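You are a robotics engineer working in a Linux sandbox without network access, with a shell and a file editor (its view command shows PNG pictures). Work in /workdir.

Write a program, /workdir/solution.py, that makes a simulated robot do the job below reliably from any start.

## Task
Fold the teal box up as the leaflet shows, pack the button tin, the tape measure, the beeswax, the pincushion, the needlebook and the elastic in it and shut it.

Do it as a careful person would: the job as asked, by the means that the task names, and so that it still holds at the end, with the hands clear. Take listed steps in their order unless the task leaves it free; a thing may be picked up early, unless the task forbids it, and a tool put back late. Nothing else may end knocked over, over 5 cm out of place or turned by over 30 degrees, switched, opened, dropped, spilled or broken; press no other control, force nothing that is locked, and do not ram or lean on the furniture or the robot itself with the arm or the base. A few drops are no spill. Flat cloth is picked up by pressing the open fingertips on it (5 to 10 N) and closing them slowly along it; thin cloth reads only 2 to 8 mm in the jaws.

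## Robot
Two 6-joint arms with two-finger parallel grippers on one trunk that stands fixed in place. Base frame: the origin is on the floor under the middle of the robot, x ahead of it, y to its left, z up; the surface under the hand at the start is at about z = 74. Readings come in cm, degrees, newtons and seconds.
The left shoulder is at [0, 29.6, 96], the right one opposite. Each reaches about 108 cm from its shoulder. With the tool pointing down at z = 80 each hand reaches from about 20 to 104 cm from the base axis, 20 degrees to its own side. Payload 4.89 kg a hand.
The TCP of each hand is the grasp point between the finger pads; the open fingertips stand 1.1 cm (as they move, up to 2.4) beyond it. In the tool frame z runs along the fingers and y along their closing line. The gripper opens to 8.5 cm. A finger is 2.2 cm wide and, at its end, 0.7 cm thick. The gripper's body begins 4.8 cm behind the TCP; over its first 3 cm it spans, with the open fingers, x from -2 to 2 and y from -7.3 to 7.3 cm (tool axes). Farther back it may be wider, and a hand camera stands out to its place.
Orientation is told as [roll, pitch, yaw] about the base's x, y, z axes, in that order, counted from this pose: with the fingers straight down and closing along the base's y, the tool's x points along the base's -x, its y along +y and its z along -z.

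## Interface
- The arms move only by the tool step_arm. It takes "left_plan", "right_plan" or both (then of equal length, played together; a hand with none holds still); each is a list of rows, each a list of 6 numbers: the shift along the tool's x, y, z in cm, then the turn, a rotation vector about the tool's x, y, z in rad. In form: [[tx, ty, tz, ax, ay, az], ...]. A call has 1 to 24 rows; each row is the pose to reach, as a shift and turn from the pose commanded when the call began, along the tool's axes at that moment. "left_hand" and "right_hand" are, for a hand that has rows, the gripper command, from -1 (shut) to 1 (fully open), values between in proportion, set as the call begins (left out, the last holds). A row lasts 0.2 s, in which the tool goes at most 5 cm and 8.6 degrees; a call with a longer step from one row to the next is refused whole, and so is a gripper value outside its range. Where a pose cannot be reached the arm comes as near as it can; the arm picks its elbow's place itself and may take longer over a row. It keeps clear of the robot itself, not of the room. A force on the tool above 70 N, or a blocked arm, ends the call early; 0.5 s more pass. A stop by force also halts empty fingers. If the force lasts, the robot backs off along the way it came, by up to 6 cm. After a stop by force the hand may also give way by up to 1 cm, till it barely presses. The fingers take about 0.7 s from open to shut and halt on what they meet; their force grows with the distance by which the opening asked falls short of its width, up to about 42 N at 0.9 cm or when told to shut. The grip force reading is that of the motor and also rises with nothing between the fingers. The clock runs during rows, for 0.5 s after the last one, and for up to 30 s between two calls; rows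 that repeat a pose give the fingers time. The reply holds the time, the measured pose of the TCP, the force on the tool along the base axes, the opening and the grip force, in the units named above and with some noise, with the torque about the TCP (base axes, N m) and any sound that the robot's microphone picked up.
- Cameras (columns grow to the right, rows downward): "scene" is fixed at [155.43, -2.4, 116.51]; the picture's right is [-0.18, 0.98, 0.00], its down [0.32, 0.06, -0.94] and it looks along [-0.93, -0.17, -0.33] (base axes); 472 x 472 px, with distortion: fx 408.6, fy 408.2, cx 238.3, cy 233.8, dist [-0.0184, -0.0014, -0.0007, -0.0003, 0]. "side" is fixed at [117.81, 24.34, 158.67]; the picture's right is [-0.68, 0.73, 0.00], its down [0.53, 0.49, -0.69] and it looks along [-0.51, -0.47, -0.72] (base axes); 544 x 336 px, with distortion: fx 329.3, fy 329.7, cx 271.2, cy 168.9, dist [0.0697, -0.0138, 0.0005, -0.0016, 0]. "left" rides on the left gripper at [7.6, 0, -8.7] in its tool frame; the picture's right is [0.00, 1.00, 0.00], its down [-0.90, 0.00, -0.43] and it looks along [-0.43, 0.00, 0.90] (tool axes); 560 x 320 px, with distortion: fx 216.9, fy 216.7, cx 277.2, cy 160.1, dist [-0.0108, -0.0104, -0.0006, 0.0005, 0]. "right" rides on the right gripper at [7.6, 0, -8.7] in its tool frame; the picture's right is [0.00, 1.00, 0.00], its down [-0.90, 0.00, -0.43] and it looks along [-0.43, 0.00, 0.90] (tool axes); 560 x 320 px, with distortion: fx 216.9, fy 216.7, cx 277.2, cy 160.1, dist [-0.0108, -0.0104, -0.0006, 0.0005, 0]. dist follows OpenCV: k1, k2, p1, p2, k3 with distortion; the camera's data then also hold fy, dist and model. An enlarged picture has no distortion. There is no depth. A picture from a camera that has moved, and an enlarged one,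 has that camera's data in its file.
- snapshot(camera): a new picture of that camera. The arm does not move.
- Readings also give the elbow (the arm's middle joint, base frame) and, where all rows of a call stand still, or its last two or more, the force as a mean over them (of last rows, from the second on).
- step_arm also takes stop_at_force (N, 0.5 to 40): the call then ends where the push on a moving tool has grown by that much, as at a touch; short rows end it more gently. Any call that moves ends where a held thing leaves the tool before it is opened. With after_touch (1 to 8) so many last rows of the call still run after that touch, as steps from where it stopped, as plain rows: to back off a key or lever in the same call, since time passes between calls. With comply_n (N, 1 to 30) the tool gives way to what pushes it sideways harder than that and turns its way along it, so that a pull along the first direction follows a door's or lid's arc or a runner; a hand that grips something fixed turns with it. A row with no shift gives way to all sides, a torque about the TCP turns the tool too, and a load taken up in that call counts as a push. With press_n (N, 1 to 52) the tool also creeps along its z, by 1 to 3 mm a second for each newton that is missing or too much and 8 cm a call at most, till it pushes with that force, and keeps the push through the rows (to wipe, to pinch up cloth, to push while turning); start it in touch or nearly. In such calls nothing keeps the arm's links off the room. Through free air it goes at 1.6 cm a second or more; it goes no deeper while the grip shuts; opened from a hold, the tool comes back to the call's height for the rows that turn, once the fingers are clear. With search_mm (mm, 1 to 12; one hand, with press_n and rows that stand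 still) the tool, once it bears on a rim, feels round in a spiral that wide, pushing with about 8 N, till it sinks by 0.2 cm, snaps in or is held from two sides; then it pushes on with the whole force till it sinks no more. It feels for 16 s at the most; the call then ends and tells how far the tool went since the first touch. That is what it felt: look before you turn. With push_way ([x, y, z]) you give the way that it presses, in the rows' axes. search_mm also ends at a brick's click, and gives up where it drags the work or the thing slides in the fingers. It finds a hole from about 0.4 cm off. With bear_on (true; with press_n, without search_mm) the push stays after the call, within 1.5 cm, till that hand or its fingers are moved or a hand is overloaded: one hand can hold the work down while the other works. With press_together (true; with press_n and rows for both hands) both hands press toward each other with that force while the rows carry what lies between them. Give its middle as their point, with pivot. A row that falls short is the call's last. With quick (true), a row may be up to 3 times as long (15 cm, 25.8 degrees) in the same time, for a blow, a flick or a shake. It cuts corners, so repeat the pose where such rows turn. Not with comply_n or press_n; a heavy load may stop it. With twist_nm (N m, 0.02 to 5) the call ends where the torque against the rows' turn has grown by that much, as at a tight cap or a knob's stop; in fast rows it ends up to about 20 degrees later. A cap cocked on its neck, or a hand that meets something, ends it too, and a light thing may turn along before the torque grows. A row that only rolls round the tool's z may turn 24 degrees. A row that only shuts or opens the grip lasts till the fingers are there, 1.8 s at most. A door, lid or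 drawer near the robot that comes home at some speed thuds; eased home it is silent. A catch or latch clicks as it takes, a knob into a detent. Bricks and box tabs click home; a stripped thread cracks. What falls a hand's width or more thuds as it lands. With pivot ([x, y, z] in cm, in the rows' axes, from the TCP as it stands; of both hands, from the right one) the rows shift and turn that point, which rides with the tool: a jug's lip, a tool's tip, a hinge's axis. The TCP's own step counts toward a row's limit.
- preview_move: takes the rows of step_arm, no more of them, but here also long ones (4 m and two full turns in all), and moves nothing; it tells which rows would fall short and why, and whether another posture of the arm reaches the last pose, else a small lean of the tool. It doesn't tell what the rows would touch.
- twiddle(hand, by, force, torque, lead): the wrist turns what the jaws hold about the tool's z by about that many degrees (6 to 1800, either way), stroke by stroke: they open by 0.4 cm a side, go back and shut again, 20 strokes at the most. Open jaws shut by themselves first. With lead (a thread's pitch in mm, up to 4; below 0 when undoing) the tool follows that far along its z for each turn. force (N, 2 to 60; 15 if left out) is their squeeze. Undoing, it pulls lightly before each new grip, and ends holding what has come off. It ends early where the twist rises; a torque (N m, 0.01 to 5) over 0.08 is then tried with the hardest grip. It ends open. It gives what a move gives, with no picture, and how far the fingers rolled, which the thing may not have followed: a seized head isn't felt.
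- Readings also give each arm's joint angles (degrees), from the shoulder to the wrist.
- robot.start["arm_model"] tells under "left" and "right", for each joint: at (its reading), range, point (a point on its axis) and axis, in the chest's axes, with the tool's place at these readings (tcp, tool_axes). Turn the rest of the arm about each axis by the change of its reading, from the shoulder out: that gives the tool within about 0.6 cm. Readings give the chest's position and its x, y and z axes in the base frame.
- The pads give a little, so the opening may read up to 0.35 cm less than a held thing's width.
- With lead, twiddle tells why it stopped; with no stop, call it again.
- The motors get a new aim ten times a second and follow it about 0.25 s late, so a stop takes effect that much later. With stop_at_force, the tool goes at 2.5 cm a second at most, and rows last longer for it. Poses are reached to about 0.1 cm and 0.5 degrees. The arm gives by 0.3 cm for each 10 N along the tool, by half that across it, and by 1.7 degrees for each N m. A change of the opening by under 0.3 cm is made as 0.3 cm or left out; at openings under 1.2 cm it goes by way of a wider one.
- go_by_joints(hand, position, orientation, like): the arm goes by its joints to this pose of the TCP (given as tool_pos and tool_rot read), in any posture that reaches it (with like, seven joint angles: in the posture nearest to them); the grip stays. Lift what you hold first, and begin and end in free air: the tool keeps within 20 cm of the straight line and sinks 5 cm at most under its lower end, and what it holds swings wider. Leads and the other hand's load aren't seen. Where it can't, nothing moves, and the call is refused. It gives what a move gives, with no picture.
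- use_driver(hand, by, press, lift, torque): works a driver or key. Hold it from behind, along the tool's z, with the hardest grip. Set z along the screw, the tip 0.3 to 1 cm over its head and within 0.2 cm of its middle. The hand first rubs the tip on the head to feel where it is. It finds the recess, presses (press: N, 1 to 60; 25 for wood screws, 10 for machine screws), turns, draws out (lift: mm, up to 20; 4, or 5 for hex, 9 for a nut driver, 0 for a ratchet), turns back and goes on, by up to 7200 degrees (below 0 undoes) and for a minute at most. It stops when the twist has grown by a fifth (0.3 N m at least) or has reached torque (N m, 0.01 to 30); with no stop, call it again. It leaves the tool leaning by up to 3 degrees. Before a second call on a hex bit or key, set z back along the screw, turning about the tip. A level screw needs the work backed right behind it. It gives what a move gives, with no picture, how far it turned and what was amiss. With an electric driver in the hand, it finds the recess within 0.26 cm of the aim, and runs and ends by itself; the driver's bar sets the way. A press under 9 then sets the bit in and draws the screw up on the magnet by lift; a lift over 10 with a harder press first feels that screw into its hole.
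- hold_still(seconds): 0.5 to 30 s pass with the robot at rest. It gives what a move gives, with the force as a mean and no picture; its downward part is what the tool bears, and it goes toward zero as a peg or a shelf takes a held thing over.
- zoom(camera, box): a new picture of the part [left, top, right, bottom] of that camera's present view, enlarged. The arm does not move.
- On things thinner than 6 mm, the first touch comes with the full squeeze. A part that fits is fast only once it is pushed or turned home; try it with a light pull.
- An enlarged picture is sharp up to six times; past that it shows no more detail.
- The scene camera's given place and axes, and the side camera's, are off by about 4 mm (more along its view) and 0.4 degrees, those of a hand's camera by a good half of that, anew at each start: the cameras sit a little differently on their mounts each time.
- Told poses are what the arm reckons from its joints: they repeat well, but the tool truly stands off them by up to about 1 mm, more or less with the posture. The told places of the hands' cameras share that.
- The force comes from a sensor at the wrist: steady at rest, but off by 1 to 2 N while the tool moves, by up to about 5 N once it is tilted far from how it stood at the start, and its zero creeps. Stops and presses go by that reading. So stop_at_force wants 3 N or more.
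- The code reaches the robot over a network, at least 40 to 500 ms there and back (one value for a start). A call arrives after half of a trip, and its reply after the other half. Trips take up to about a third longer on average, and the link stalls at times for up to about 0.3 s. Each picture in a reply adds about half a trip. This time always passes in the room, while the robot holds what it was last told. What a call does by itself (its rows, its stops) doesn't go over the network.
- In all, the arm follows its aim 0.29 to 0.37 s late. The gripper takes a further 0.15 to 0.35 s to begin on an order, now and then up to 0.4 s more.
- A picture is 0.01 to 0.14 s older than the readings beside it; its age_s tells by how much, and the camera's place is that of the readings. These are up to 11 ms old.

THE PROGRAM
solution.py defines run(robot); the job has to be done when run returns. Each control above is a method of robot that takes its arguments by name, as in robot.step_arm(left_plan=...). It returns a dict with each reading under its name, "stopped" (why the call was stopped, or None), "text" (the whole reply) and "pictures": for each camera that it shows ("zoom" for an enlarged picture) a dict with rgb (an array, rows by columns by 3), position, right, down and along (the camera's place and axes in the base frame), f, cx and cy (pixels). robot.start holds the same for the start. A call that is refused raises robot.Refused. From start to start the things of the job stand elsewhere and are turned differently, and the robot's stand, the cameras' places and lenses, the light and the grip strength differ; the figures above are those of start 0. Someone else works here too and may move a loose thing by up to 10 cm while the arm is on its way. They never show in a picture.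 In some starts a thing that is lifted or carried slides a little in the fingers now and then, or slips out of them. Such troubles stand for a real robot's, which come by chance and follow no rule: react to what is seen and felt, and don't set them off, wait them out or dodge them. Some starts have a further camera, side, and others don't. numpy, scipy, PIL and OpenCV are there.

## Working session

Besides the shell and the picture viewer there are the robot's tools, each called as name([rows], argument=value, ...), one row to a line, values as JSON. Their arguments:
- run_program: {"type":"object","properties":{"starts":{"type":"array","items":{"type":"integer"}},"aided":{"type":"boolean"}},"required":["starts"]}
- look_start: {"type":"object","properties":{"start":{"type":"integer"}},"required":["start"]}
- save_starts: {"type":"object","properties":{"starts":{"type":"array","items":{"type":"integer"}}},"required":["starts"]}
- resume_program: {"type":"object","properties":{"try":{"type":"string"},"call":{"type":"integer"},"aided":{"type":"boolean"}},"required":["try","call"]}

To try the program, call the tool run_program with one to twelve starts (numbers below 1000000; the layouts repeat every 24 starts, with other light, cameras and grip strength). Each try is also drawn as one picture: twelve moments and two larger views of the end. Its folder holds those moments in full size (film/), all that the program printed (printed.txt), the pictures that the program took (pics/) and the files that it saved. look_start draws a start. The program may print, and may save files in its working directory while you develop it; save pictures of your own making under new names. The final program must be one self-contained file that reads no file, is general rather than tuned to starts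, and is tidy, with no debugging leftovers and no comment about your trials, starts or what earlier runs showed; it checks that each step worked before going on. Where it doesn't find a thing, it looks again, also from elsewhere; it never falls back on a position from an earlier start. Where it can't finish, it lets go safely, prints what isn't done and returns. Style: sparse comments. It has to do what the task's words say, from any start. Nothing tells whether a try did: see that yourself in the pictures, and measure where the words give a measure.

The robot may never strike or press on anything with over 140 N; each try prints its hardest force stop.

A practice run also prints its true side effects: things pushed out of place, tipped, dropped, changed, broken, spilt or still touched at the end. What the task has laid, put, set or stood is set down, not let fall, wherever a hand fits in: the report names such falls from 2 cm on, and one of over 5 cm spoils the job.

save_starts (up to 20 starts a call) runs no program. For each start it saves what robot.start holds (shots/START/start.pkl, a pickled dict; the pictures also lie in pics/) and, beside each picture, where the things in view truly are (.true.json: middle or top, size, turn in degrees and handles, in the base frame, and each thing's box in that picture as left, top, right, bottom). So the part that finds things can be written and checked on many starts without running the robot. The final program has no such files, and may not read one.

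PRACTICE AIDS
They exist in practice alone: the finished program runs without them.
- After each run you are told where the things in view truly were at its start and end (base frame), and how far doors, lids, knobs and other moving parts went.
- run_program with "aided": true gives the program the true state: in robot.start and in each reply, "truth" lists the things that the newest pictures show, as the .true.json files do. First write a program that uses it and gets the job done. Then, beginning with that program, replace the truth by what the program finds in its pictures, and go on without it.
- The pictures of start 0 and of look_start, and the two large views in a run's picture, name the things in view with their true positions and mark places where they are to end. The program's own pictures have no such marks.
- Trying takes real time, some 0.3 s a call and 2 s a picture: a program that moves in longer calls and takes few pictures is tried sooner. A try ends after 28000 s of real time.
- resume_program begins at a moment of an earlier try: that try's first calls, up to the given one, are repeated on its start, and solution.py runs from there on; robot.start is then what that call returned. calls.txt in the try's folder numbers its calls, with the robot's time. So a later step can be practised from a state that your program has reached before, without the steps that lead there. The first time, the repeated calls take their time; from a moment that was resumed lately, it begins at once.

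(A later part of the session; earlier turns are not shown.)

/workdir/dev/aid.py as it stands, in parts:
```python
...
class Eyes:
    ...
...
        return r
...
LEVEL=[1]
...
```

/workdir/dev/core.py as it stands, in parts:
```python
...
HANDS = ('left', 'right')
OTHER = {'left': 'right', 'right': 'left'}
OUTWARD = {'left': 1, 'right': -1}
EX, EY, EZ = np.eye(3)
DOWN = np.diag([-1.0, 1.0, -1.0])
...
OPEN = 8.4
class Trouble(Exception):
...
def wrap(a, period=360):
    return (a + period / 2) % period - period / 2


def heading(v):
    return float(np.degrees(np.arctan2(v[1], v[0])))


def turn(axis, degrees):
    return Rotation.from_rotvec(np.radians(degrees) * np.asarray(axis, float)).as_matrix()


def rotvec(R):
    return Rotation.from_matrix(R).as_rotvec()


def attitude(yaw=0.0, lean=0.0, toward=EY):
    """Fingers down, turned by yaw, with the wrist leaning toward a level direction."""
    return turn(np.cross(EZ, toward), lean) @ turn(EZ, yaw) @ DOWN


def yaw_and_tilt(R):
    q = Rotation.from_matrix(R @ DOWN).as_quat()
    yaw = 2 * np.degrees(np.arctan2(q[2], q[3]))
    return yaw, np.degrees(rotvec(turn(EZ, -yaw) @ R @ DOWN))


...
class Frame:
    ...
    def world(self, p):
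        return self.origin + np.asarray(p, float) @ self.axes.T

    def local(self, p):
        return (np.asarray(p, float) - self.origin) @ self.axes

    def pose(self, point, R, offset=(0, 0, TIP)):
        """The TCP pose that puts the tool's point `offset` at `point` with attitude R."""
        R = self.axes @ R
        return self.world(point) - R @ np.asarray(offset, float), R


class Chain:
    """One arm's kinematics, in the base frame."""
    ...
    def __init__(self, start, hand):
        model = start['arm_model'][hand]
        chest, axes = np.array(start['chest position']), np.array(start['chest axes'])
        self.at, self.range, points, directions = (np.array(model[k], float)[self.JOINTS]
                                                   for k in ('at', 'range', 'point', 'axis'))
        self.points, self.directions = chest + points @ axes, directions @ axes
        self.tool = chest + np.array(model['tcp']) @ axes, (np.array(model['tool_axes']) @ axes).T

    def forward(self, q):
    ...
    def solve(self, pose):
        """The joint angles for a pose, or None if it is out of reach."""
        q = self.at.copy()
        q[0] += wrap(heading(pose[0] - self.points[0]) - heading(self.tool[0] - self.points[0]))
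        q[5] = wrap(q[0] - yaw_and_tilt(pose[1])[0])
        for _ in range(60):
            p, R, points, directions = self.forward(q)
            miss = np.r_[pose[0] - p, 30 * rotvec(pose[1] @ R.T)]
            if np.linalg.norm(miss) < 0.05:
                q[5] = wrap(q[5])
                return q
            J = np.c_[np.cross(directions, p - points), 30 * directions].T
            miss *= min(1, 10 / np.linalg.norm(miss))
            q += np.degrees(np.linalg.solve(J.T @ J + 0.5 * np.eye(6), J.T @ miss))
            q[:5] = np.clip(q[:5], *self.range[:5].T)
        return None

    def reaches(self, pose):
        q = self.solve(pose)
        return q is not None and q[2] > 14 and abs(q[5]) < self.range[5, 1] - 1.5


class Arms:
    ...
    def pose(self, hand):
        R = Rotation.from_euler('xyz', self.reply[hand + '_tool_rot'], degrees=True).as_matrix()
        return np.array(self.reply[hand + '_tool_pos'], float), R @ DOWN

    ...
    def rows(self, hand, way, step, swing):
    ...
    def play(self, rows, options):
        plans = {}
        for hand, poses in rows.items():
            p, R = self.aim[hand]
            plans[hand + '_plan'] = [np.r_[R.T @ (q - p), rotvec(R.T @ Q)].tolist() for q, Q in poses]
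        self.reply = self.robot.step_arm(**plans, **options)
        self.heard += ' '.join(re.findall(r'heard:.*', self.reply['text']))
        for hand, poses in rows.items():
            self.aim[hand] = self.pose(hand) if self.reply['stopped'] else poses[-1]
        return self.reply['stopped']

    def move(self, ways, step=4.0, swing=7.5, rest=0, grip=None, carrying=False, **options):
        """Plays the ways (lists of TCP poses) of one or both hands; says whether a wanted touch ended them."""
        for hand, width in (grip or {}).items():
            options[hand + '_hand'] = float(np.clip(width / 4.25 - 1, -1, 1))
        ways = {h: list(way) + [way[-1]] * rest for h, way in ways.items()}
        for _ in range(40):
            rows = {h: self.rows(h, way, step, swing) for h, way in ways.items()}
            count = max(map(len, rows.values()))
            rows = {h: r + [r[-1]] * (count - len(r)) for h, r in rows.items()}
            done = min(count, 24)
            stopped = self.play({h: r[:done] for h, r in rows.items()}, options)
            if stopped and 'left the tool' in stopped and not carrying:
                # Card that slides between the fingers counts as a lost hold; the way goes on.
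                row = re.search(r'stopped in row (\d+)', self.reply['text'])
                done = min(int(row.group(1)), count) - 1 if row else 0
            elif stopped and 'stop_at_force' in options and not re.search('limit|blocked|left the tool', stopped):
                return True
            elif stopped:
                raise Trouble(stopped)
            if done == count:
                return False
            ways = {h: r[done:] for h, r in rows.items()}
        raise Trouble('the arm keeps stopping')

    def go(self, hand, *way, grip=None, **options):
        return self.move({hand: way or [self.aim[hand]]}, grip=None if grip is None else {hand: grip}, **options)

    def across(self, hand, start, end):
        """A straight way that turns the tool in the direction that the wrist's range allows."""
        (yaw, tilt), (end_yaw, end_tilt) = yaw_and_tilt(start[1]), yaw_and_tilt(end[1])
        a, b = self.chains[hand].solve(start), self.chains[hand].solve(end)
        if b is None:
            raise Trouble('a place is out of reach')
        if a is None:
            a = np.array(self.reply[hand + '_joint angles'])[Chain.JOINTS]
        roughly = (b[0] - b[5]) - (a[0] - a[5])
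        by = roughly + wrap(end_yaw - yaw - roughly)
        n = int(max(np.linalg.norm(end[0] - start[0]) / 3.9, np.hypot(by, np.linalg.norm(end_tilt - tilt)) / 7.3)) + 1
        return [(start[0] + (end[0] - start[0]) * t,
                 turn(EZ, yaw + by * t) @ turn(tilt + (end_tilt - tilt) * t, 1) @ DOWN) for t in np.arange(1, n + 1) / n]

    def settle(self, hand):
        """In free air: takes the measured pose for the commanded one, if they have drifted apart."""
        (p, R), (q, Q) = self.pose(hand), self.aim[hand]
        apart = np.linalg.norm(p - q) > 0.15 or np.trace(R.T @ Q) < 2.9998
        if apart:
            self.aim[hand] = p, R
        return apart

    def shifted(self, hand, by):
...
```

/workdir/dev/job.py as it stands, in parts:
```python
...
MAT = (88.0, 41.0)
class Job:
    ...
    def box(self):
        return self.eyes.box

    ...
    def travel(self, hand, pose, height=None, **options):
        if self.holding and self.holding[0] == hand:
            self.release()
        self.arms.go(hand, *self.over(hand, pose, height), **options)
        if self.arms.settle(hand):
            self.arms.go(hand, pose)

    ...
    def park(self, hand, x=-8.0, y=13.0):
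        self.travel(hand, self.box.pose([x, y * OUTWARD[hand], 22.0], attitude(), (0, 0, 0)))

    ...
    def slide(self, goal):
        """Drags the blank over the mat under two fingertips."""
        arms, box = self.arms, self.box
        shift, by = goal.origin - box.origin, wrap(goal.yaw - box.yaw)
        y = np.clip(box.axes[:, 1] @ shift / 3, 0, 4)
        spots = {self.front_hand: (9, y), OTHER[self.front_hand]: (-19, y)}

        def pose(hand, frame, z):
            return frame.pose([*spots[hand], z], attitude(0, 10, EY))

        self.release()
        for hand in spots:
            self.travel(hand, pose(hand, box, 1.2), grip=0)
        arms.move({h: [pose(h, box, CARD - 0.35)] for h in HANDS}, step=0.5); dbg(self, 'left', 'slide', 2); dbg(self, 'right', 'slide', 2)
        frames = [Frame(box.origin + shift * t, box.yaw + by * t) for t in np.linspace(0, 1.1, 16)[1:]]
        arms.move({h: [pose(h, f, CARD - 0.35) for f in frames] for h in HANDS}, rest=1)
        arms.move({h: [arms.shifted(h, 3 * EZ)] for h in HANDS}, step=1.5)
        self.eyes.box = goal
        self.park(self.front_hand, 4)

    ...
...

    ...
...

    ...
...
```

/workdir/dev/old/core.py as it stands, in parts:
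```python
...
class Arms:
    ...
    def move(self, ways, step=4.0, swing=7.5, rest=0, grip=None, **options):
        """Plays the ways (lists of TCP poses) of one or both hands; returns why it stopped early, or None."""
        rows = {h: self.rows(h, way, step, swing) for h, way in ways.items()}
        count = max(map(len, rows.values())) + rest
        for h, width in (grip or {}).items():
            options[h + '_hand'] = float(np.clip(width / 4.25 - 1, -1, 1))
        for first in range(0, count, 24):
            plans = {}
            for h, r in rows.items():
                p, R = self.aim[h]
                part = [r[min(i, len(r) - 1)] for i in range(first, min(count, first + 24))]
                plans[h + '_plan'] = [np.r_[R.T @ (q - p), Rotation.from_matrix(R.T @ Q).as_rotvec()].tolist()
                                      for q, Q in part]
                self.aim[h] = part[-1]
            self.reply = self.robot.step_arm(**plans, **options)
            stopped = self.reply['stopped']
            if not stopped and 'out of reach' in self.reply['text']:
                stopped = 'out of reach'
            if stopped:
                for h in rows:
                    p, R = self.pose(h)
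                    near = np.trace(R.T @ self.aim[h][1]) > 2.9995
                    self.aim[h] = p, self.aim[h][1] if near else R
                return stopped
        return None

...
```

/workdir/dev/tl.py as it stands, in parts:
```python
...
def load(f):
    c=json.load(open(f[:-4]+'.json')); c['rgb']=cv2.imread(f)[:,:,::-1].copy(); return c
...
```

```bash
            if self.angle['front wall'] < 18:
                self.lift_front(hand)
            else:
                self.tuck_front(hand)

        def rolled():
            return self.angle['front wall'] > 80 and self.angle['wall top'] + self.angle['inner wall'] > 168

        self.ensure('crease the inner wall', lambda: self.angle['wall top'] > 70, holding(crease), hand, 0)
        self.ensure('roll the front wall over the ears', rolled, holding(roll), hand, 0, 5)
        self.seat_front(hand)
        self.look(hand)
        if not rolled():
            raise Trouble('the front wall sprang open')

    def crease_lid(self):
        def wing(hand):
            def action(attempt):
                self.hold(OTHER[hand], -19.5, 3.5)
                self.fold_panel(hand, f'{hand} wing', [-20.7, 9.2 * OUTWARD[hand]], OUTWARD[hand] * EY, 4.3, 170,
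                                dwell=3 + 4 * attempt)
            return action

        def flap(attempt):
            self.hold('right', -19.5, 3.5)
            self.fold_panel('left', 'flap', [-30.25, 0], -EX, 4.35, 92 + 8 * attempt, yaw=-90)

        for hand in ('right', 'left'):
            self.ensure(f'fold the {hand} wing', lambda: self.angle[f'{hand} wing'] > 87, wing(hand), hand, -24)
        self.ensure("fold the lid's flap", lambda: self.angle['flap'] > 42, flap, 'left', -26)

    def raise_back(self, _):
        """Takes the lid by a wing and swings the back wall up."""
        arms, box, hand, now = self.arms, self.box, 'right', self.angle['back wall']

        def at(a, depth=1.6):
            return box.pose([-8.65, -9.2, 0.15] + turn(EY, a) @ [-13.0, 0, depth], attitude(0, a - 35, EX))

        self.hold('left', 3, 4.5)
        self.travel(hand, at(now, 6.0), grip=4.0)
        arms.go(hand, at(now), step=1.5)
        arms.go(hand, grip=0, rest=3); dbg(self, hand, 'wing', 2)
        self.headroom = 20.0
        self.eyes.expect('back wall', 29)
        arms.go(hand, *map(at, np.arange(now + 6, 85, 6)), *[at(88)] * 3, *map(at, range(80, 39, -8)))
        arms.go(hand, *[arms.aim[hand]] * 3, at(40, 8.0), grip=4.0, step=2)

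    # Packing

    def reaching(self, point, yaw, lean, width):
        """The pose that has a thing, standing at `point`, between the fingertips."""
        toward = turn(EZ, yaw) @ EX
        R = attitude(yaw, lean, toward)
        return point - 0.8 * sind(lean) * toward + (0.25 + 1.1 * sind(lean)) * EZ - tip_reach(width) * R[:, 2], R

    def choose_grasp(self, hand, name, seen):
        """The turn and lean that reach a thing with the forearm over the mat and the fingers clear of the rest."""
        thing, chain, options = THINGS[name], self.arms.chains[hand], []
        natural = heading(chain.points[0] - seen.point)
        if thing.length:
            along = natural + wrap(seen.yaw - natural, 180)
            yaws = [(along + d, 3 * abs(d) + 0.3 * abs(wrap(along - natural))) for d in (0, -4, 4, -8, 8)]
        else:
            wanted = self.placing_yaw(hand, name)
            side = 1 if wrap(wanted - natural) > 0 else -1
            yaws = [(natural + side * d, abs(d - 12)) for d in range(-52, 80, 8)]
        for yaw, cost in yaws:
            across = turn(EZ, yaw) @ EY * (thing.width / 2 + 1.5)
            gap = min([np.linalg.norm(seen.point + s * across - other.point) for s in (1, -1)
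                       for n, other in self.eyes.things.items() if n != name and n not in self.done] + [9])
            options += [(cost + 2 * extra + 60 * max(0, 4.0 - gap), yaw, thing.lean + extra) for extra in (0, 4, 8, 14, 22)]
        for _, yaw, lean in sorted(options):
            pose = self.reaching(seen.point, yaw, lean, thing.width + 2.4)
            if lean <= 46 and chain.reaches(pose) and chain.reaches((pose[0] + 8 * EZ, pose[1])):
                wrist = self.table.local(chain.forward(chain.solve(pose))[2][3])
                if wrist[1] > 1.5 - MAT[1]:
                    return yaw, lean
        raise Trouble(f'the {name} is out of reach')

    def placing_yaw(self, hand, name):
        return self.box.yaw - OUTWARD[hand] * THINGS[name].yaw

    def pick(self, hand, name):
        arms, thing = self.arms, THINGS[name]
        span = thing.width + 2.4
        seen = self.eyes.things[name]
        for _ in range(4):
            yaw, lean = self.choose_grasp(hand, name, seen)
            self.travel(hand, self.reaching(seen.point + 7 * EZ, yaw, lean, span), 14, grip=span)
            before, seen = seen, self.find(hand, name)
            if np.linalg.norm((seen.point - before.point)[:2]) < 1.5 and (not thing.length or abs(wrap(seen.yaw - before.yaw, 180)) < 6):
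                break
        else:
            raise Trouble(f'the {name} does not stay in one place')
        arms.go(hand, self.reaching(seen.point + 3.5 * EZ, yaw, lean, span), self.reaching(seen.point + 0.9 * EZ, yaw, lean, span), step=1.5)
        if not arms.feel(hand, -2.4 * EZ):
            raise Trouble('nothing under the fingers')
        ground = seen.point + (arms.pose(hand)[0] - self.reaching(seen.point, yaw, lean, span)[0] + 0.25)[2] * EZ; dbg(self, hand, 'ground %.2f yaw %.0f lean %.0f' % (ground[2], yaw, lean), 1)
        if ground[2] > self.table.origin[2] + 1.5:
            raise Trouble(f'a finger came down on the {name}')
        arms.go(hand, self.reaching(ground, yaw, lean, thing.width))
        arms.go(hand, grip=thing.width - 0.6, rest=4); dbg(self, hand, 'gripped gf %.0f' % arms.reply[hand + '_gripper_force'], 1)
        if not thing.width - 0.52 < arms.width(hand) < thing.width + 0.5:
            raise Trouble(f'the {name} is not between the fingers')
        return yaw, lean

    def find(self, hand, name):
        seen = self.eyes.find(hand, name)
        if seen is None:
            raise Trouble(f'the {name} is not where it was')
        return seen

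    def pack(self, name):
        arms, hand, thing = self.arms, self.front_hand, THINGS[name]
        yaw, lean = self.pick(hand, name)
        held = arms.width(hand)
        spot = self.box.world([thing.spot[0], -OUTWARD[hand] * thing.spot[1], CARD])
        end_yaw = self.placing_yaw(hand, name)
        up = arms.shifted(hand, 2.8 * EZ)
        near = self.reaching(self.box.world([16, -OUTWARD[hand] * thing.spot[1], 3.8]), yaw, lean, thing.width)
        high = near[0] + 3.0 * EZ, near[1]
        above = self.reaching(spot + 6.5 * EZ, end_yaw, lean, thing.width)
        arms.go(hand, up, step=0.8, carrying=True)
        arms.go(hand, *arms.across(hand, up, near), high, *arms.across(hand, high, above), carrying=True); dbg(self, hand, 'above', 1)
        if arms.width(hand) < held - 0.25:
            raise Trouble(f'the {name} slipped out')
        arms.go(hand, arms.shifted(hand, -4.0 * EZ), step=1.0, carrying=True)
        arms.feel(hand, -3.0 * EZ, 3.5, carrying=True)
        left = (arms.pose(hand)[0] - above[0])[2] + 6.5; dbg(self, hand, 'set %.2f' % left, 1)
        arms.go(hand, grip=thing.width + 0.7, rest=3)
        self.lift_off(hand, 7.5)

    def pack_all(self):
        hand = self.front_hand
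        self.park(OTHER[hand], -12, 26)
        self.eyes.list_things(self)
        for name in THINGS:
            self.pack(name)
            self.done.append(name)
            self.travel(hand, self.box.pose([3, 0, 20], attitude(180 + 25 * OUTWARD[hand]), (0, 0, 0)), 14, grip=OPEN)
            self.eyes.follow(hand); dbg(self, hand, 'look')

    # Shutting

    def hold_corner(self, hand):
        s = OUTWARD[hand]

        def pose_at(z):
            return self.box.pose([9.2, 9.15 * s, 5.6 + z], attitude(0, 38, s * EY), (0, FINGER * s, TIP))

        self.travel(hand, pose_at(0.6), grip=0)
        self.holding = hand, 9.2, 9.15
        self.bear(hand, pose_at, 22.0)

    def back_up(self, hand):
        """Moves a hand from the front corner round to the back wall, as a stop."""
        arms, box, s = self.arms, self.box, OUTWARD[hand]
        self.release()
        R = attitude(-90 * s, 30, -EX)
        nail = attitude(-90 * s).T @ EX * FINGER + TIP * EZ
        arms.go(hand, box.pose([6, 15 * s, 12], attitude(0, 25, s * EY)), box.pose([-14, 14 * s, 11], R), box.pose([-12, 0, 7], R))
        arms.settle(hand)
        arms.go(hand, box.pose([-10.5, 0, 4.0], R, nail), box.pose([-8.8, 0, 4.0], R, nail), step=1)

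    def shut_lid(self, _):
        """One finger pushes the lid over, the other bends the flap and leads it in behind the front wall."""
        arms, box, hand = self.arms, self.box, self.front_hand
        yaw = -90 * OUTWARD[hand]
        forward = attitude(yaw).T @ EX
        wall_now, lid_now = self.angle['back wall'], self.angle['lid']

        def way(a):
            return np.array([sind(a), 0, cosd(a)])

        def on_lid(wall, lid, v):
            return np.array([-8.65, 0, 0.15]) + 5.3 * way(wall - 90) + (16.3 - v) * way(lid) + 0.15 * way(lid - 90)

        def at(point, lean, width):
            return box.pose(point, attitude(yaw, lean, EX), -forward * width / 2 + tip_reach(width) * EZ)

        def pushed(lid, v, lean, width):
            return at(on_lid(np.interp(lid, [0, 20], [87, 89]), lid, v), lean, width)

        def astride(lid, flap, width=4.4):
            hinge = on_lid(88, lid, 0)
            front = hinge - 0.15 * way(lid - 90) + 2.9 * way(lid + flap) + 0.15 * way(lid + flap - 90)
            lean = lid - 90 + np.degrees(np.arcsin((hinge - front) @ way(lid - 90) / width))
            return at(front - width * way(90 + lean), lean, width)

        self.hold_corner(OTHER[hand])
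        top = on_lid(wall_now, wall_now + lid_now - 90, 0) + 4.35 * way(wall_now + lid_now + self.angle['flap'] - 90)
        self.travel(hand, at(top + EZ + 4.2 * way(-110), -20, OPEN), 26, grip=OPEN)
        arms.go(hand, at(top + 5.5 * way(160) + 3.5 * way(-110), -20, OPEN), step=1.5)
        arms.go(hand, *[at(on_lid(a, a - 90, 1.8), np.interp(a, [30, 90], [-30, -15]), OPEN)
                        for a in np.linspace(wall_now - 2, 87, 11)],
                *[pushed(a, np.interp(a, [0, 30], [1.8, 3.0]), -15 - a / 12, OPEN) for a in range(4, 61, 4)]); dbg(self, hand, 'lid60', 1)
        self.back_up(OTHER[hand])
        arms.go(hand, pushed(60, 2.5, -15, 4.4), grip=4.4, step=0.7, rest=2)
        arms.go(hand, astride(61, 60), astride(63, 80), astride(65, 93), astride(67, 104), swing=4, rest=2); dbg(self, hand, 'flap104', 1)
        arms.go(hand, *[astride(a, 104) for a in range(70, 79, 2)], step=0.4); dbg(self, hand, 'in', 1)
        arms.go(hand, pushed(79, 4.2, -20, 4.4), swing=5)
        arms.go(hand, *[pushed(a, 4.2, -20, 4.4) for a in (83, 87, 90)], rest=5); dbg(self, hand, 'shut', 1)
        for name in ('back wall', 'lid', 'flap'):
            self.eyes.expect(name, 90)
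        self.lift_off(hand, 8)
        arms.go(OTHER[hand], arms.shifted(OTHER[hand], -2 * box.axes @ EX))
        self.park(OTHER[hand], -12, 24)

    def work(self):
        self.survey()
        self.place_blank()
        for hand in HANDS:
            self.fold_side(hand)
        self.fold_front()
        self.crease_lid()
        self.ensure('raise the back wall', lambda: self.angle['back wall'] > 18, self.raise_back, 'right', -18)
        self.pack_all()
        self.ensure('shut the lid', lambda: self.angle['lid'] > 84, self.shut_lid, self.front_hand, tries=1)
P
cat > dev/aid.py <<'P'

import pickle
np.set_printoptions(precision=2,suppress=True,linewidth=200)
class Spy:
    def __init__(s,robot,n0=0): s._r=robot; s.start=robot.start; s.n=n0; s.Refused=robot.Refused; s.cams=dict(robot.start.get('pictures',{})); s.th={}
    def __getattr__(s,name):
        f=getattr(s._r,name)
        def call(**k):
            r=f(**k); s.n+=1; s.clock=r.get('clock')
            for t in r.get('truth') or []: s.th[t['name']]=t
            if name=='snapshot': s.cams[k['camera']]=r['pictures'][k['camera']]
            ex=[l for l in r['text'].split('\n') if l and not l.startswith(('clock','left_','right_','chest','left joints','right joints','hardest press','stops so far')) and 'as was asked' not in l]
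            if ex and name not in ('zoom','snapshot'): print(' !',s.n,str(ex)[2:150].replace('; the commanded pose is now the measured one',''))
            return r
        return call
TR={'left side':'right side','right side':'left side','left front ear':'right front ear','right front ear':'left front ear','left back ear':'right back ear','right back ear':'left back ear','front wall':'front wall','wall top':'wall top','inner wall':'inner wall','back wall':'back wall','lid':'lid','flap':'lid flap','left wing':'right lid wing','right wing':'left lid wing'}
SH=dict(zip(TR,'P N PF NF PB NB FW WT IW BW LID FL PW NW'.split()))
PIV={'left side':(0,-9.65),'right side':(0,9.65),'front wall':(8.65,0),'back wall':(-8.65,0)}
def true_state(truth):
    T={t['name']:t for t in truth}; ang={k:T['teal box '+v]['now'] for k,v in TR.items() if 'teal box '+v in T}
    if 'teal box' not in T: return None,ang
    b=T['teal box']; yaw=b['yaw']-90; A=[[0,0]];Q=[b['centre'][:2]]
    for n,p in PIV.items():
        if 'teal box '+n in T: A.append(p);Q.append(T['teal box '+n]['pivot'][:2])
    A=np.array(A,float);Q=np.array(Q); a=A-A.mean(0); q=Q-Q.mean(0)
    if len(A)>2: yaw=np.degrees(np.arctan2((a[:,0]*q[:,1]-a[:,1]*q[:,0]).sum(),(a*q).sum()))
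    o=Q.mean(0)-turn(EZ,yaw)[:2,:2]@A.mean(0)
    return Frame([o[0],o[1],74.07],yaw),ang
Seen=namedtuple('Seen','point yaw')
class Eyes:
    def __init__(s,robot): s.robot=robot; s.box=None; s.angles={k:0. for k in TR}; s.things={}; s.shown={}
    def expect(s,name,a): s.angles[name]=a
    def shot(s,cam,tag,box=None):
        r=s.robot.zoom(camera=cam,box=box) if box else s.robot.snapshot(camera=cam); p=dict(r['pictures']['zoom' if box else cam]); n=s.robot.n
        cv2.imwrite('L%03d.png'%n,p.pop('rgb')[:,:,::-1])
        pickle.dump(dict(cam=cam,tag=tag,pic=p,truth=r.get('truth'),prior=dict(s.angles),reply={k:v for k,v in r.items() if k.startswith(HANDS)}),open('L%03d.pkl'%n,'wb'))
        return r
    def follow(s,hand):
        r=s.shot(hand,'look'); b,a=true_state(r['truth']); s.box=b or s.box; s.angles.update(a)
    def survey(s,job):
        r=s.shot('scene','survey'); s.box,a=true_state(r['truth']); T=s.robot.th
        yaw=wrap(T['elastic']['yaw']-177); f=Frame(np.r_[T['elastic']['centre'][:2],74.07],yaw)
        return Frame(f.world([20-93,2+13,0]),yaw)
    def note(s,r):
        for t in r['truth']:
            if t['name'] in THINGS: s.things[t['name']]=Seen(np.r_[t['centre'][:2],t['foot_top_z'][0]],t['yaw'])
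    def list_things(s,job):
        h=job.front_hand; job.travel(h,job.table.pose([66,-21,16],attitude(180+8*OUTWARD[h],30,-EX),(0,0,0)),grip=OPEN); s.note(s.shot(h,'things')); s.note(s.shot('scene','things'))
    def find(s,hand,name):
        r=s.shot(hand,name); s.note(r)
        return s.things[name] if any(t['name']==name for t in r['truth']) else None
LEVEL=[1]
def dbg(job,hand,tag,level=0):
    if level>LEVEL[0]: return
    a=job.arms; b=job.box; e=job.eyes; sp=a.robot
    if tag=='look':
        ch=' '.join('%s=%.0f'%(SH[k],v) for k,v in e.angles.items() if abs(v-e.shown.get(k,0))>2.5); e.shown.update({k:v for k,v in e.angles.items() if abs(v-e.shown.get(k,0))>2.5})
        print(sp.n,'t%.0f'%sp.clock,'box',job.table.local(b.origin)[:2],'%.1f'%wrap(b.yaw-job.table.yaw),ch)
    else: print(sp.n,hand[0],tag,b.local(a.tip(hand)).round(1),'F',(a.force(hand)@b.axes).round(0),'w',a.width(hand),'H%.0f'%a.force(OTHER[hand])[2])
def view(job,cam,P,rad,name):
    sp=job.arms.robot
    if cam not in sp.cams: sp.snapshot(camera=cam)
    c=sp.cams[cam]; d=np.asarray(P,float)-c['position']; z=d@c['along']; u,v=c['f']*(d@c['right'])/z+c['cx'],c['f']*(d@c['down'])/z+c['cy']; h,w=c['rgb'].shape[:2]
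    a=c['f']*rad/z; b=a*w/h
    r=sp.zoom(camera=cam,box=[int(x) for x in [max(0,u-b),max(0,v-a),min(w,u+b),min(h,v+a)]])
    im=r['pictures']['zoom']['rgb'][:,:,::-1].copy(); cv2.putText(im,'%d %s'%(sp.n,name),(4,16),0,.55,(0,0,255),2)
    cv2.imwrite('v%03d.png'%sp.n,im)
    return r
P
cat > dev/x5.py <<'P'
def run(robot):
    job=Job(Spy(robot))
    try: job.work()
    except Trouble as t: print('TROUBLE',t)
P
cat > mk.sh <<'P'
#!/bin/bash
cd /workdir; cat dev/core.py dev/job.py dev/aid.py dev/$1.py > solution.py; python3 -m py_compile solution.py
P
./mk.sh x5; grep -h "stopped in\|as was asked" -r runs/*/printed.txt | head -3
cat > dev/fake.py <<'P'
# dry run: perfect arms, no physics, checks reach/limits of every row
import pickle,sys,json,glob,os
src=open('/workdir/solution.py').read(); exec(src)
class Fake:
    class Refused(Exception): pass
    def __init__(s,n):
        s.start=pickle.load(open(f'/workdir/shots/{n}/start.pkl','rb')); s.r=dict(s.start); s.r['text']=''; s.t=0; s.a=Arms(s); s.bad=set()
        s.truth=list({t['name']:t for f in glob.glob(f'/workdir/shots/{n}/pics/*.true.json') for t in json.load(open(f))['things']}.values())
        s.P={h:s.a.pose(h) for h in HANDS}; s.q={h:s.a.chains[h].solve(s.P[h]) for h in HANDS}
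P
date
```

```text
  stop 11 stopped in row 9 (left hand): the force on the tool changed by as much as was asked; the commanded pose now lies on the row's line, as far along as the tool got ['left']
   11 ["stopped in row 9 (left hand): the force on the tool changed by as much as was asked; the commanded pose now lies on the row's line, as far along as the tool got"]
  stop 13 stopped in row 17 (right hand): the arm was blocked (forearm on something outside); the commanded pose is now the measured one ['right']
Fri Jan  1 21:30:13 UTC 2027
```

```bash
cd /workdir && python3 - <<'P'
s=open('dev/core.py').read()
s=s.replace("""        for hand, poses in rows.items():
            self.aim[hand] = self.pose(hand) if self.reply['stopped'] else poses[-1]
        return self.reply['stopped']
""","""        stopped = self.reply['stopped']
        for hand, poses in rows.items():
            p, R = self.pose(hand) if stopped else poses[-1]
            self.aim[hand] = p, poses[-1][1] if stopped and 'as was asked' in stopped else R
        return stopped
""")
s=s.replace("""            elif stopped and 'stop_at_force' in options and not re.search('limit|blocked|left the tool', stopped):""","""            elif stopped and 'as was asked' in stopped:""")
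open('dev/core.py','w').write(s)
P
cat > dev/fake.py <<'P'
# dry run: perfect arms, no physics; checks reach, row limits and clearances.  fake.py START [every]
import pickle,sys,json,glob,os,inspect
exec(''.join(open('/workdir/dev/%s.py'%n).read() for n in ('core','job','aid')))
LEVEL[0]=-1; EVERY=int(sys.argv[2]) if len(sys.argv)>2 else 3
def spheres(ch,q):
    c,C,pts,ax=ch.forward(q); el,w1,w2=pts[2],pts[3],pts[4]; wc=c-24.2*C[:,2]; out=[]
    def seg(a,b,r):
        for t in np.linspace(0,1,max(2,int(np.linalg.norm(b-a)/2.5))): out.append(np.r_[a+(b-a)*t,r])
    lat=(w2-w1)/np.linalg.norm(w2-w1); d=(wc-w2)/np.linalg.norm(wc-w2)
    seg(el,w1,4.2); seg(w1-1.5*lat,w2,4.2); seg(w2-1.5*d,wc,4.2); seg(wc-1.5*C[:,2],c-9*C[:,2],4.0)
    seg(c-9.6*C[:,2]+7.3*C[:,0],c-9.6*C[:,2]-3.4*C[:,0],2.4); seg(c-6*C[:,2]+5*C[:,1],c-6*C[:,2]-5*C[:,1],2.3); seg(c-6*C[:,2],c+1*C[:,2],1.5)
    return np.array(out)
def gap(A,B): return (np.linalg.norm(A[:,None,:3]-B[None,:,:3],axis=2)-A[:,None,3]-B[None,:,3]).min()
LF=np.array([[x,-58.5+13.5*t,74+26.5*t,0] for x in np.arange(27,69.1,2) for t in np.linspace(0,1,14)]+[[x,-39.3-9*t,74+19*t,0] for x in (36,60) for t in np.linspace(0,1,10)]+[[x,-38-13.5*t,74+26.5*t,0] for x in np.arange(71,114.1,2) for t in np.linspace(0,1,14)])+[-20,-2,-74.07,0]
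class Fake:
    class Refused(Exception): pass
    def __init__(s,n):
        s.start=pickle.load(open(f'/workdir/shots/{n}/start.pkl','rb')); s.r=dict(s.start); s.r['text']=''; s.t=0; s.a=Arms(s); s.log={}; s.k=0; s.th={}; s.n=0; s.cams={}
        s.truth=list({t['name']:t for f in glob.glob(f'/workdir/shots/{n}/pics/*.true.json') for t in json.load(open(f))['things']}.values()); s.th={t['name']:t for t in s.truth}
        s.P={h:s.a.pose(h) for h in HANDS}; s.q={h:s.a.chains[h].solve(s.P[h]) for h in HANDS}; s.sp={h:spheres(s.a.chains[h],s.q[h]) for h in HANDS}
    def hold_still(s,seconds): s.t+=seconds; return s.r
    def step_arm(s,**k):
        names=[f.function for f in inspect.stack(0) if f.function not in ('step_arm','play','move','go','<module>','work','ensure','action','<lambda>','feel')]; tag='<'.join(names[:3])
        L=s.log.setdefault(tag,[99,99,99,0,0]); s.r=dict(s.r); s.r['stopped']=None; hs=[h for h in HANDS if h+'_plan' in k]; P0=dict(s.P); n=len(k[hs[0]+'_plan']); assert n<=24
        for i in range(n):
            s.k+=1
            for h in hs:
                row=np.array(k[h+'_plan'][i]); p,R=P0[h]; new=(p+R@row[:3],R@Rotation.from_rotvec(row[3:]).as_matrix())
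                assert np.linalg.norm(new[0]-s.P[h][0])<5 and np.degrees(np.linalg.norm(rotvec(new[1].T@s.P[h][1])))<8.6
                s.P[h]=new
                if s.k%EVERY and i<n-1: continue
                q=s.a.chains[h].solve(new)
                if q is None or abs(q[5])>175 or abs(q[5]-s.q[h][5])>90: L[3]+=1
                if q is not None: s.q[h]=q; s.sp[h]=spheres(s.a.chains[h],q); L[2]=min(L[2],q[2])
            if s.k%EVERY and i<n-1: continue
            lf=LF.copy(); lf[:,:3]=job.table.world(LF[:,:3]); L[0]=min(L[0],*[gap(s.sp[h],lf) for h in hs]); L[1]=min(L[1],gap(s.sp['left'],s.sp['right']))
        for h in hs:
            s.r[h+'_tool_pos']=s.P[h][0]; s.r[h+'_tool_rot']=Rotation.from_matrix(s.P[h][1]@DOWN).as_euler('xyz',degrees=True); s.r[h+'_joint angles']=np.insert(s.q[h],2,0)
            if h+'_hand' in k: s.r[h+'_grip_width']=(k[h+'_hand']+1)*4.25+0.2
            s.r[h+'_ft_force']=[0,0,50]
        if 'stop_at_force' in k:
            h=hs[0]; s.P[h]=(P0[h][0]-1.15*EZ,P0[h][1]); s.r[h+'_tool_pos']=s.P[h][0]; s.r['stopped']='as was asked'
        s.t+=0.2*n+0.8; L[4]+=0.2*n+0.8; s.n+=1; return s.r
Eyes.shot=lambda s,*a,**k:{'truth':s.robot.truth}
Eyes.follow=lambda s,h:None
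Job.bear=lambda s,h,p,f:s.arms.go(h,p(0))
Job.catch_edge=lambda s,*a:(0,0,0.6)
Job.seat_front=lambda s,h:None
rb=Fake(int(sys.argv[1])); job=Job(rb)
try: job.work()
except Trouble as t: print('TROUBLE',t)
print('time %.0f calls %d'%(rb.t,rb.n))
for t,L in rb.log.items():
    if L[0]<3 or L[1]<3 or L[2]<12 or L[3]: print('%-45s leaflet %.1f arms %.1f elbow %.0f unreachable %d'%(t,*L[:4]))
P
(python3 dev/fake.py 15 > dev/f1.txt 2>&1; python3 dev/fake.py 17 > dev/f3.txt 2>&1) & (python3 dev/fake.py 1 > dev/f2.txt 2>&1;  python3 dev/fake.py 8 > dev/f4.txt 2>&1); wait; tail -n 30 dev/f?.txt
```

```text
==> dev/f1.txt <==
time 544 calls 201
travel<lift_edge<fold_panel                   leaflet 2.5 arms 4.0 elbow 62 unreachable 1
fold_panel<wall<fold_side                     leaflet 2.9 arms 3.8 elbow 98 unreachable 0
tuck_front<roll<fold_front                    leaflet 16.6 arms 2.0 elbow 43 unreachable 0
travel<look<crease_lid                        leaflet 7.5 arms 5.8 elbow 99 unreachable 1
lift_edge<fold_panel<flap                     leaflet 31.9 arms 2.9 elbow 99 unreachable 0
fold_panel<flap<crease_lid                    leaflet 31.8 arms 2.1 elbow 99 unreachable 0
travel<pick<pack                              leaflet 3.7 arms 18.6 elbow 13 unreachable 4
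pick<pack<pack_all                            leaflet 2.6 arms 34.4 elbow 40 unreachable 0
travel<hold_corner<shut_lid                   leaflet 40.2 arms 2.4 elbow 95 unreachable 0
shut_lid                                      leaflet 17.3 arms 1.1 elbow 62 unreachable 0
lift_off<shut_lid                             leaflet 17.6 arms 2.1 elbow 99 unreachable 0
travel<park<shut_lid                          leaflet 31.8 arms -0.0 elbow 99 unreachable 1

==> dev/f2.txt <==
time 544 calls 201
travel<slide<place_blank                      leaflet 13.3 arms -2.0 elbow 84 unreachable 0
slide<place_blank                             leaflet 12.8 arms 1.4 elbow 68 unreachable 0
travel<lift_edge<fold_panel                   leaflet 2.6 arms 4.0 elbow 48 unreachable 1
tuck_front<roll<fold_front                    leaflet 11.7 arms 2.0 elbow 18 unreachable 0
travel<look<crease_lid                        leaflet 7.7 arms 5.6 elbow 99 unreachable 1
lift_edge<fold_panel<flap                     leaflet 31.9 arms 2.9 elbow 99 unreachable 0
fold_panel<flap<crease_lid                    leaflet 31.8 arms 2.1 elbow 99 unreachable 0
travel<pick<pack                              leaflet 1.4 arms 18.5 elbow 3 unreachable 8
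pick<pack<pack_all                            leaflet 1.8 arms 34.3 elbow 17 unreachable 0
pack<pack_all                                 leaflet 2.2 arms 9.5 elbow 21 unreachable 0
travel<hold_corner<shut_lid                   leaflet 40.2 arms 2.4 elbow 84 unreachable 0
shut_lid                                      leaflet 17.4 arms 0.9 elbow 49 unreachable 0
lift_off<shut_lid                             leaflet 17.5 arms 1.4 elbow 97 unreachable 0
travel<park<shut_lid                          leaflet 32.4 arms 1.0 elbow 98 unreachable 1

==> dev/f3.txt <==
turn in the right ears: a place is out of reach
turn in the right ears: a place is out of reach
turn in the right ears: a place is out of reach
turn in the right ears: a place is out of reach
TROUBLE could not turn in the right ears
time 149 calls 58
travel<fold_ear<turn_in                       leaflet 40.6 arms 8.5 elbow 99 unreachable 1

==> dev/f4.txt <==
time 561 calls 203
travel<lift_edge<fold_panel                   leaflet 3.4 arms 4.0 elbow 54 unreachable 1
tuck_front<roll<fold_front                    leaflet 15.9 arms 2.0 elbow 30 unreachable 0
travel<look<crease_lid                        leaflet 8.4 arms 5.0 elbow 99 unreachable 1
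lift_edge<fold_panel<flap                     leaflet 31.9 arms 2.9 elbow 99 unreachable 0
fold_panel<flap<crease_lid                    leaflet 31.8 arms 2.1 elbow 99 unreachable 0
travel<pick<pack                              leaflet 3.5 arms 18.6 elbow 13 unreachable 12
pick<pack<pack_all                            leaflet 2.1 arms 33.8 elbow 21 unreachable 0
pack<pack_all                                 leaflet -2.2 arms 9.5 elbow 24 unreachable 11
travel<hold_corner<shut_lid                   leaflet 40.2 arms 2.4 elbow 80 unreachable 0
shut_lid                                      leaflet 17.7 arms 0.3 elbow 55 unreachable 0
lift_off<shut_lid                             leaflet 17.8 arms 0.9 elbow 99 unreachable 0
travel<park<shut_lid                          leaflet 32.5 arms 0.3 elbow 93 unreachable 1
```

```bash
cd /workdir && sed -i "s/abs(q\[5\]-s.q\[h\]\[5\])>90: L\[3\]+=1/abs(q[5]-s.q[h][5])>90: L[3]+=1; V and print(tag,h,job.table.local(new[0]).round(0),np.round(np.hstack(yaw_and_tilt(new[1]))),None if q is None else q.round(0),s.q[h][5].round(0))/; s/^LEVEL\[0\]=-1;/LEVEL[0]=-1; V=len(sys.argv)>3;/" dev/fake.py && python3 dev/fake.py 8 3 v | cut -c1-170 | head -28
```

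```text
travel<lift_edge<fold_panel left [ 7. -5. 17.] [139.   0.  -0.  -0.] [  48.   16.  107.  123.   90. -173.] 164.0
travel<look<crease_lid left [ 7. -4. 18.] [124.   0.  -0.  -0.] [ 48.  15. 107. 122.  90. 172.] -165.0
travel<pick<pack right [ 61. -12.  17.] [-3. -0. 18. -0.] None -7.0
travel<pick<pack right [ 63. -12.  17.] [-18.  -0.  20.  -0.] None -7.0
travel<pick<pack right [ 64. -13.  17.] [-25.  -0.  21.  -0.] None -7.0
travel<pick<pack right [ 67. -13.  16.] [-47.  -0.  23.  -0.] None -7.0
travel<pick<pack right [ 70. -13.  16.] [-68.   0.  26.  -0.] None -7.0
travel<pick<pack right [ 73. -14.  15.] [-90.   0.  28.  -0.] None -7.0
travel<pick<pack right [ 76. -14.  15.] [249.  -0.  31.   0.] [ -0.  76.  13. 101.  61. 114.] -7.0
travel<pick<pack right [ 62. -17.  17.] [-16.   0.  17.  -0.] None 1.0
travel<pick<pack right [ 65. -18.  16.] [-37.   0.  19.  -0.] None 1.0
travel<pick<pack right [ 67. -19.  16.] [-58.   0.  22.  -0.] None 1.0
travel<pick<pack right [ 70. -20.  16.] [-80.   0.  24.  -0.] None 1.0
travel<pick<pack right [ 73. -21.  15.] [259.  -0.  26.   0.] [-4. 69. 22. 95. 64. 98.] 1.0
pack<pack_all right [ 75. -22.   6.] [267.  -0.  33.   0.] None 112.0
pack<pack_all right [ 73. -21.   6.] [-71.   0.  33.  -0.] None 112.0
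pack<pack_all right [ 72. -21.   6.] [-50.   0.  33.  -0.] None 112.0
pack<pack_all right [ 70. -20.   6.] [-28.   0.  33.  -0.] None 112.0
pack<pack_all right [ 68. -19.   6.] [-6.  0. 33. -0.] None 112.0
pack<pack_all right [ 68. -19.   6.] [ 1.  0. 33.  0.] None 112.0
pack<pack_all right [ 66. -19.   6.] [15. -0. 33.  0.] None 112.0
pack<pack_all right [ 65. -18.   6.] [37. -0. 33.  0.] None 112.0
pack<pack_all right [ 63. -18.   6.] [58. -0. 33.  0.] None 112.0
pack<pack_all right [ 61. -17.   6.] [80. -0. 33.  0.] [ 14.  72.  27.  84. 120. -62.] 112.0
pack<pack_all right [ 53. -14.   7.] [188.  -0.  33.   0.] [   9.   44.   99.  176.   91. -179.] -165.0
travel<park<shut_lid left [25.  2. 21.] [149.  17.  -0.  -0.] [ 25.  19.  98. 115.  74. 174.] -162.0
time 561 calls 203
travel<lift_edge<fold_panel                   leaflet 3.4 arms 4.0 elbow 54 unreachable 1
```

```bash
cd /workdir && python3 - <<'P'
s=open('dev/core.py').read()
s=s.replace("""        self.tool = chest""","""        self.sense = np.sign(self.directions[0, 2])
        self.tool = chest""")
s=s.replace("q[0] += wrap(heading","q[0] += self.sense * wrap(heading").replace("q[5] = wrap(q[0] - yaw_and_tilt(pose[1])[0])","q[5] = wrap(q[0] - self.sense * yaw_and_tilt(pose[1])[0])")
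a=s.index("    def across("); b=s.index("    def settle(")
s=s[:a]+'''    def across(self, hand, start, end):
        """A straight way that turns the tool in the direction that the wrist's range allows."""
        chain = self.chains[hand]
        a, b = chain.solve(start), chain.solve(end)
        if b is None:
            raise Trouble('a place is out of reach')
        if a is None:
            a = np.array(self.reply[hand + '_joint angles'])[Chain.JOINTS]
        first, last = (np.hstack([p, *yaw_and_tilt(R)]) for p, R in (start, end))
        roughly = first[3] + chain.sense * (b[0] - b[5] - a[0] + a[5])
        last[3] = roughly + wrap(last[3] - roughly)
        stations = [first, last]
        if abs(last[3] - first[3]) > 140:
            easy, other = sorted(stations, key=lambda s: np.linalg.norm(s[:3] - chain.points[0]) + np.linalg.norm(s[4:]))
            stations.insert(1, np.r_[easy[:3], other[3], easy[4:]])
        way = []
        for u, v in zip(stations, stations[1:]):
            n = int(max(np.linalg.norm((v - u)[:3]) / 3.9, np.linalg.norm((v - u)[3:]) / 7.3)) + 1
            way += [(s[:3], turn(EZ, s[3]) @ turn(s[4:], 1) @ DOWN) for s in np.linspace(u, v, n + 1)[1:]]
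        return way

'''+s[b:]
open('dev/core.py','w').write(s)
s=open('dev/job.py').read()
a=s.index("        natural = heading(chain"); b=s.index("        for yaw, cost in yaws:")
s=s[:a]+'''        natural = heading(chain.points[0] - seen.point)
        side = np.sign(wrap(self.placing_yaw(hand, name) - heading(chain.points[0] - self.box.origin) + 14 * -OUTWARD[hand]))
        if thing.length:
            along = natural + wrap(seen.yaw - natural, 180)
            yaws = [(along + d, 3 * abs(d) + 0.3 * abs(along - natural)) for d in (0, -4, 4, -8, 8, -12, 12)]
        else:
            yaws = [(natural + side * d, abs(d - 16)) for d in range(-52, 80, 6)]
'''+s[b:]
a=s.index("        for _, yaw, lean in sorted(options):"); b=s.index("        raise Trouble(f'the {name} is out of reach')")
s=s[:a]+'''        roll = np.sign(chain.solve(self.reaching(self.box.origin, self.placing_yaw(hand, name), thing.lean, thing.width))[5])
        for same_side in (True, False):
            for _, yaw, lean in sorted(options):
                pose = self.reaching(seen.point, yaw, lean, thing.width + 2.4)
                if lean <= 46 and chain.reaches(pose) and chain.reaches((pose[0] + 7 * EZ, pose[1])):
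                    q = chain.solve(pose)
                    if self.table.local(chain.forward(q)[2][3])[1] > 2.5 - MAT[1] and (q[5] * roll > 0) == same_side:
                        return yaw, lean
'''+s[b:]
s=s.replace("""        side = np.sign(wrap(self.placing_yaw(hand, name) - heading(chain.points[0] - self.box.origin) + 14 * -OUTWARD[hand]))
""","").replace("[(natural + side * d, abs(d - 16)) for d in range(-52, 80, 6)]","[(natural + d, abs(d)) for d in range(-78, 79, 6)]")
s=s.replace("""            self.travel(hand, self.reaching(seen.point + 7 * EZ, yaw, lean, span), 14, grip=span)""","""            self.travel(hand, self.reaching(seen.point + 7 * EZ, yaw, lean, span), 10, grip=span)""")
s=s.replace("""        for hand in spots:
            self.travel""","""        for hand in spots:
            if self.box.local(arms.aim[OTHER[hand]][0])[2] > 5:
                self.park(OTHER[hand], spots[OTHER[hand]][0], 17)
            self.travel""") if False else s
open('dev/job.py','w').write(s)
s=open('dev/aid.py').read()
s=s.replace("""        return Frame(f.world([20-93,2+13,0]),yaw)""","""        job.table=t=Frame(f.world([20-93,2+13,0]),yaw); x=t.local(s.box.origin)[0]
        for h,p,y in (('left',[x-8,2,30],-90),('right',[x+4,-22,30],90)):
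            job.travel(h,t.pose(p,attitude(0),(0,0,0)),34,grip=OPEN); s.shot(h,'survey')
        for h,p,y in (('left',[x-8,-3,26],-90),('right',[x-4,-26,28],90)):
            job.travel(h,t.pose(p,attitude(y),(0,0,0)),26); s.shot(h,'survey')
        return t""")
open('dev/aid.py','w').write(s)
P
(python3 dev/fake.py 15 > dev/f1.txt 2>&1;python3 dev/fake.py 4 > dev/f3.txt 2>&1) & (python3 dev/fake.py 1 > dev/f2.txt 2>&1;  python3 dev/fake.py 8 > dev/f4.txt 2>&1); wait; tail -n 30 dev/f?.txt | grep -v 'lift_edge\|fold_panel\|tuck'
```

```text
==> dev/f1.txt <==
time 567 calls 207
fold_ear<turn_in<fold_side                    leaflet 2.8 arms 4.7 elbow 79 unreachable 0
travel<pick<pack                              leaflet 4.5 arms 13.9 elbow 41 unreachable 4
pack<pack_all                                 leaflet 3.9 arms 0.7 elbow 13 unreachable 6
travel<hold_corner<shut_lid                   leaflet 40.2 arms 2.4 elbow 95 unreachable 0
shut_lid                                      leaflet 17.3 arms 1.1 elbow 62 unreachable 0
lift_off<shut_lid                             leaflet 17.6 arms 2.1 elbow 99 unreachable 0
travel<park<shut_lid                          leaflet 31.7 arms -0.0 elbow 99 unreachable 0

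==> dev/f2.txt <==
time 566 calls 207
travel<slide<place_blank                      leaflet 13.3 arms -3.0 elbow 83 unreachable 0
slide<place_blank                             leaflet 12.8 arms 1.4 elbow 68 unreachable 0
travel<pick<pack                              leaflet 3.2 arms 13.9 elbow 20 unreachable 4
pick<pack<pack_all                            leaflet 2.2 arms 34.3 elbow 19 unreachable 0
pack<pack_all                                 leaflet 2.6 arms -0.8 elbow 22 unreachable 11
travel<hold_corner<shut_lid                   leaflet 40.2 arms 2.4 elbow 86 unreachable 0
shut_lid                                      leaflet 17.4 arms 0.9 elbow 49 unreachable 0
lift_off<shut_lid                             leaflet 17.7 arms 1.9 elbow 97 unreachable 0
travel<park<shut_lid                          leaflet 31.7 arms -0.3 elbow 99 unreachable 0

==> dev/f3.txt <==
time 566 calls 207
travel<slide<place_blank                      leaflet 15.1 arms -1.9 elbow 78 unreachable 0
travel<pick<pack                              leaflet 5.3 arms 13.9 elbow 46 unreachable 4
pack<pack_all                                 leaflet 4.8 arms 0.7 elbow 5 unreachable 4
travel<hold_corner<shut_lid                   leaflet 40.2 arms 2.4 elbow 91 unreachable 0
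shut_lid                                      leaflet 17.5 arms 0.5 elbow 68 unreachable 0
lift_off<shut_lid                             leaflet 17.9 arms 1.5 elbow 99 unreachable 0
travel<park<shut_lid                          leaflet 31.8 arms -0.7 elbow 99 unreachable 0

==> dev/f4.txt <==
time 567 calls 207
travel<pick<pack                              leaflet 4.9 arms 13.9 elbow 22 unreachable 3
pack<pack_all                                 leaflet 4.7 arms 0.6 elbow 13 unreachable 8
travel<hold_corner<shut_lid                   leaflet 40.2 arms 2.4 elbow 80 unreachable 0
shut_lid                                      leaflet 17.7 arms 0.3 elbow 55 unreachable 0
lift_off<shut_lid                             leaflet 17.8 arms 0.9 elbow 99 unreachable 0
travel<park<shut_lid                          leaflet 32.5 arms -0.9 elbow 96 unreachable 0
```

```bash
cd /workdir && sed -i "s/^rb=Fake/_cg=Job.choose_grasp\ndef cg(s,h,n,seen):\n    r=_cg(s,h,n,seen); print(n,np.round(r),s.arms.chains[h].solve(s.reaching(seen.point,*r,5)).round(0)) if V else 0; return r\nJob.choose_grasp=cg\nrb=Fake/" dev/fake.py && python3 dev/fake.py 1 3 v | cut -c1-140 | head -24
```

```text
button tin [-210.   40.] [   4.   82.   24.  142.  111. -153.]
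tape measure [-186.   18.] [   5.   69.   43.  129.   93. -170.]
beeswax [-164.   40.] [  7.  84.  22. 146.  84. 173.]
travel<pick<pack right [40. -9. 20.] [203.  -0.  -0.   0.] [ 19.  30.  81. 112.  90. 176.] 154.0
travel<pick<pack right [ 48. -10.  18.] [196.  -0.   7.   0.] [  17.   36.   77.  121.   90. -179.] 176.0
travel<pick<pack right [ 55. -11.  16.] [196.  -0.  15.  -0.] [ 14.  42.  72. 129.  90. 178.] -179.0
travel<pick<pack right [ 59. -12.  16.] [196.  -0.  18.  -0.] [ 13.  46.  68. 132.  89. 177.] 178.0
pack<pack_all right [67. -9.  6.] [196.  -0.  40.  -0.] [ 13.  61.  66. 167.  88. 178.] 174.0
pack<pack_all right [56. -4.  6.] [196.  -0.  40.  -0.] [  19.   53.   84.  177.   92. -177.] 178.0
pack<pack_all right [53. -3.  6.] [210.  -0.  40.  -0.] [ 18.  51.  90. 180.  82. 171.] -177.0
pack<pack_all right [53. -3.  6.] [-20.   0.  40.  -0.] None 46.0
pack<pack_all right [53. -3.  6.] [ 2.  0. 40.  0.] None 46.0
pack<pack_all right [53. -3.  6.] [23.  0. 40.  0.] None 46.0
pack<pack_all right [53. -3.  6.] [45.  0. 40.  0.] None 46.0
pack<pack_all right [53. -3.  6.] [66.  0. 40.  0.] None 46.0
pack<pack_all right [53. -3.  6.] [88.  0. 40. -0.] None 46.0
pack<pack_all right [53. -3.  6.] [110.   0.  40.  -0.] [ 31.  66.  43.  99. 129. -75.] 46.0
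pack<pack_all right [53. -3.  6.] [196.  -0.  40.  -0.] [  22.   51.   88.  180.   94. -176.] -154.0
pincushion [-221.   29.] [   4.   68.   49.  137.  110. -139.]
needlebook [-184.   33.] [   5.   82.   21.  136.   95. -173.]
elastic [-183.   18.] [  11.   74.   32.  123.   94. -167.]
time 566 calls 207
travel<slide<place_blank                      leaflet 13.3 arms -3.0 elbow 83 unreachable 0
slide<place_blank                             leaflet 12.8 arms 1.4 elbow 68 unreachable 0
```

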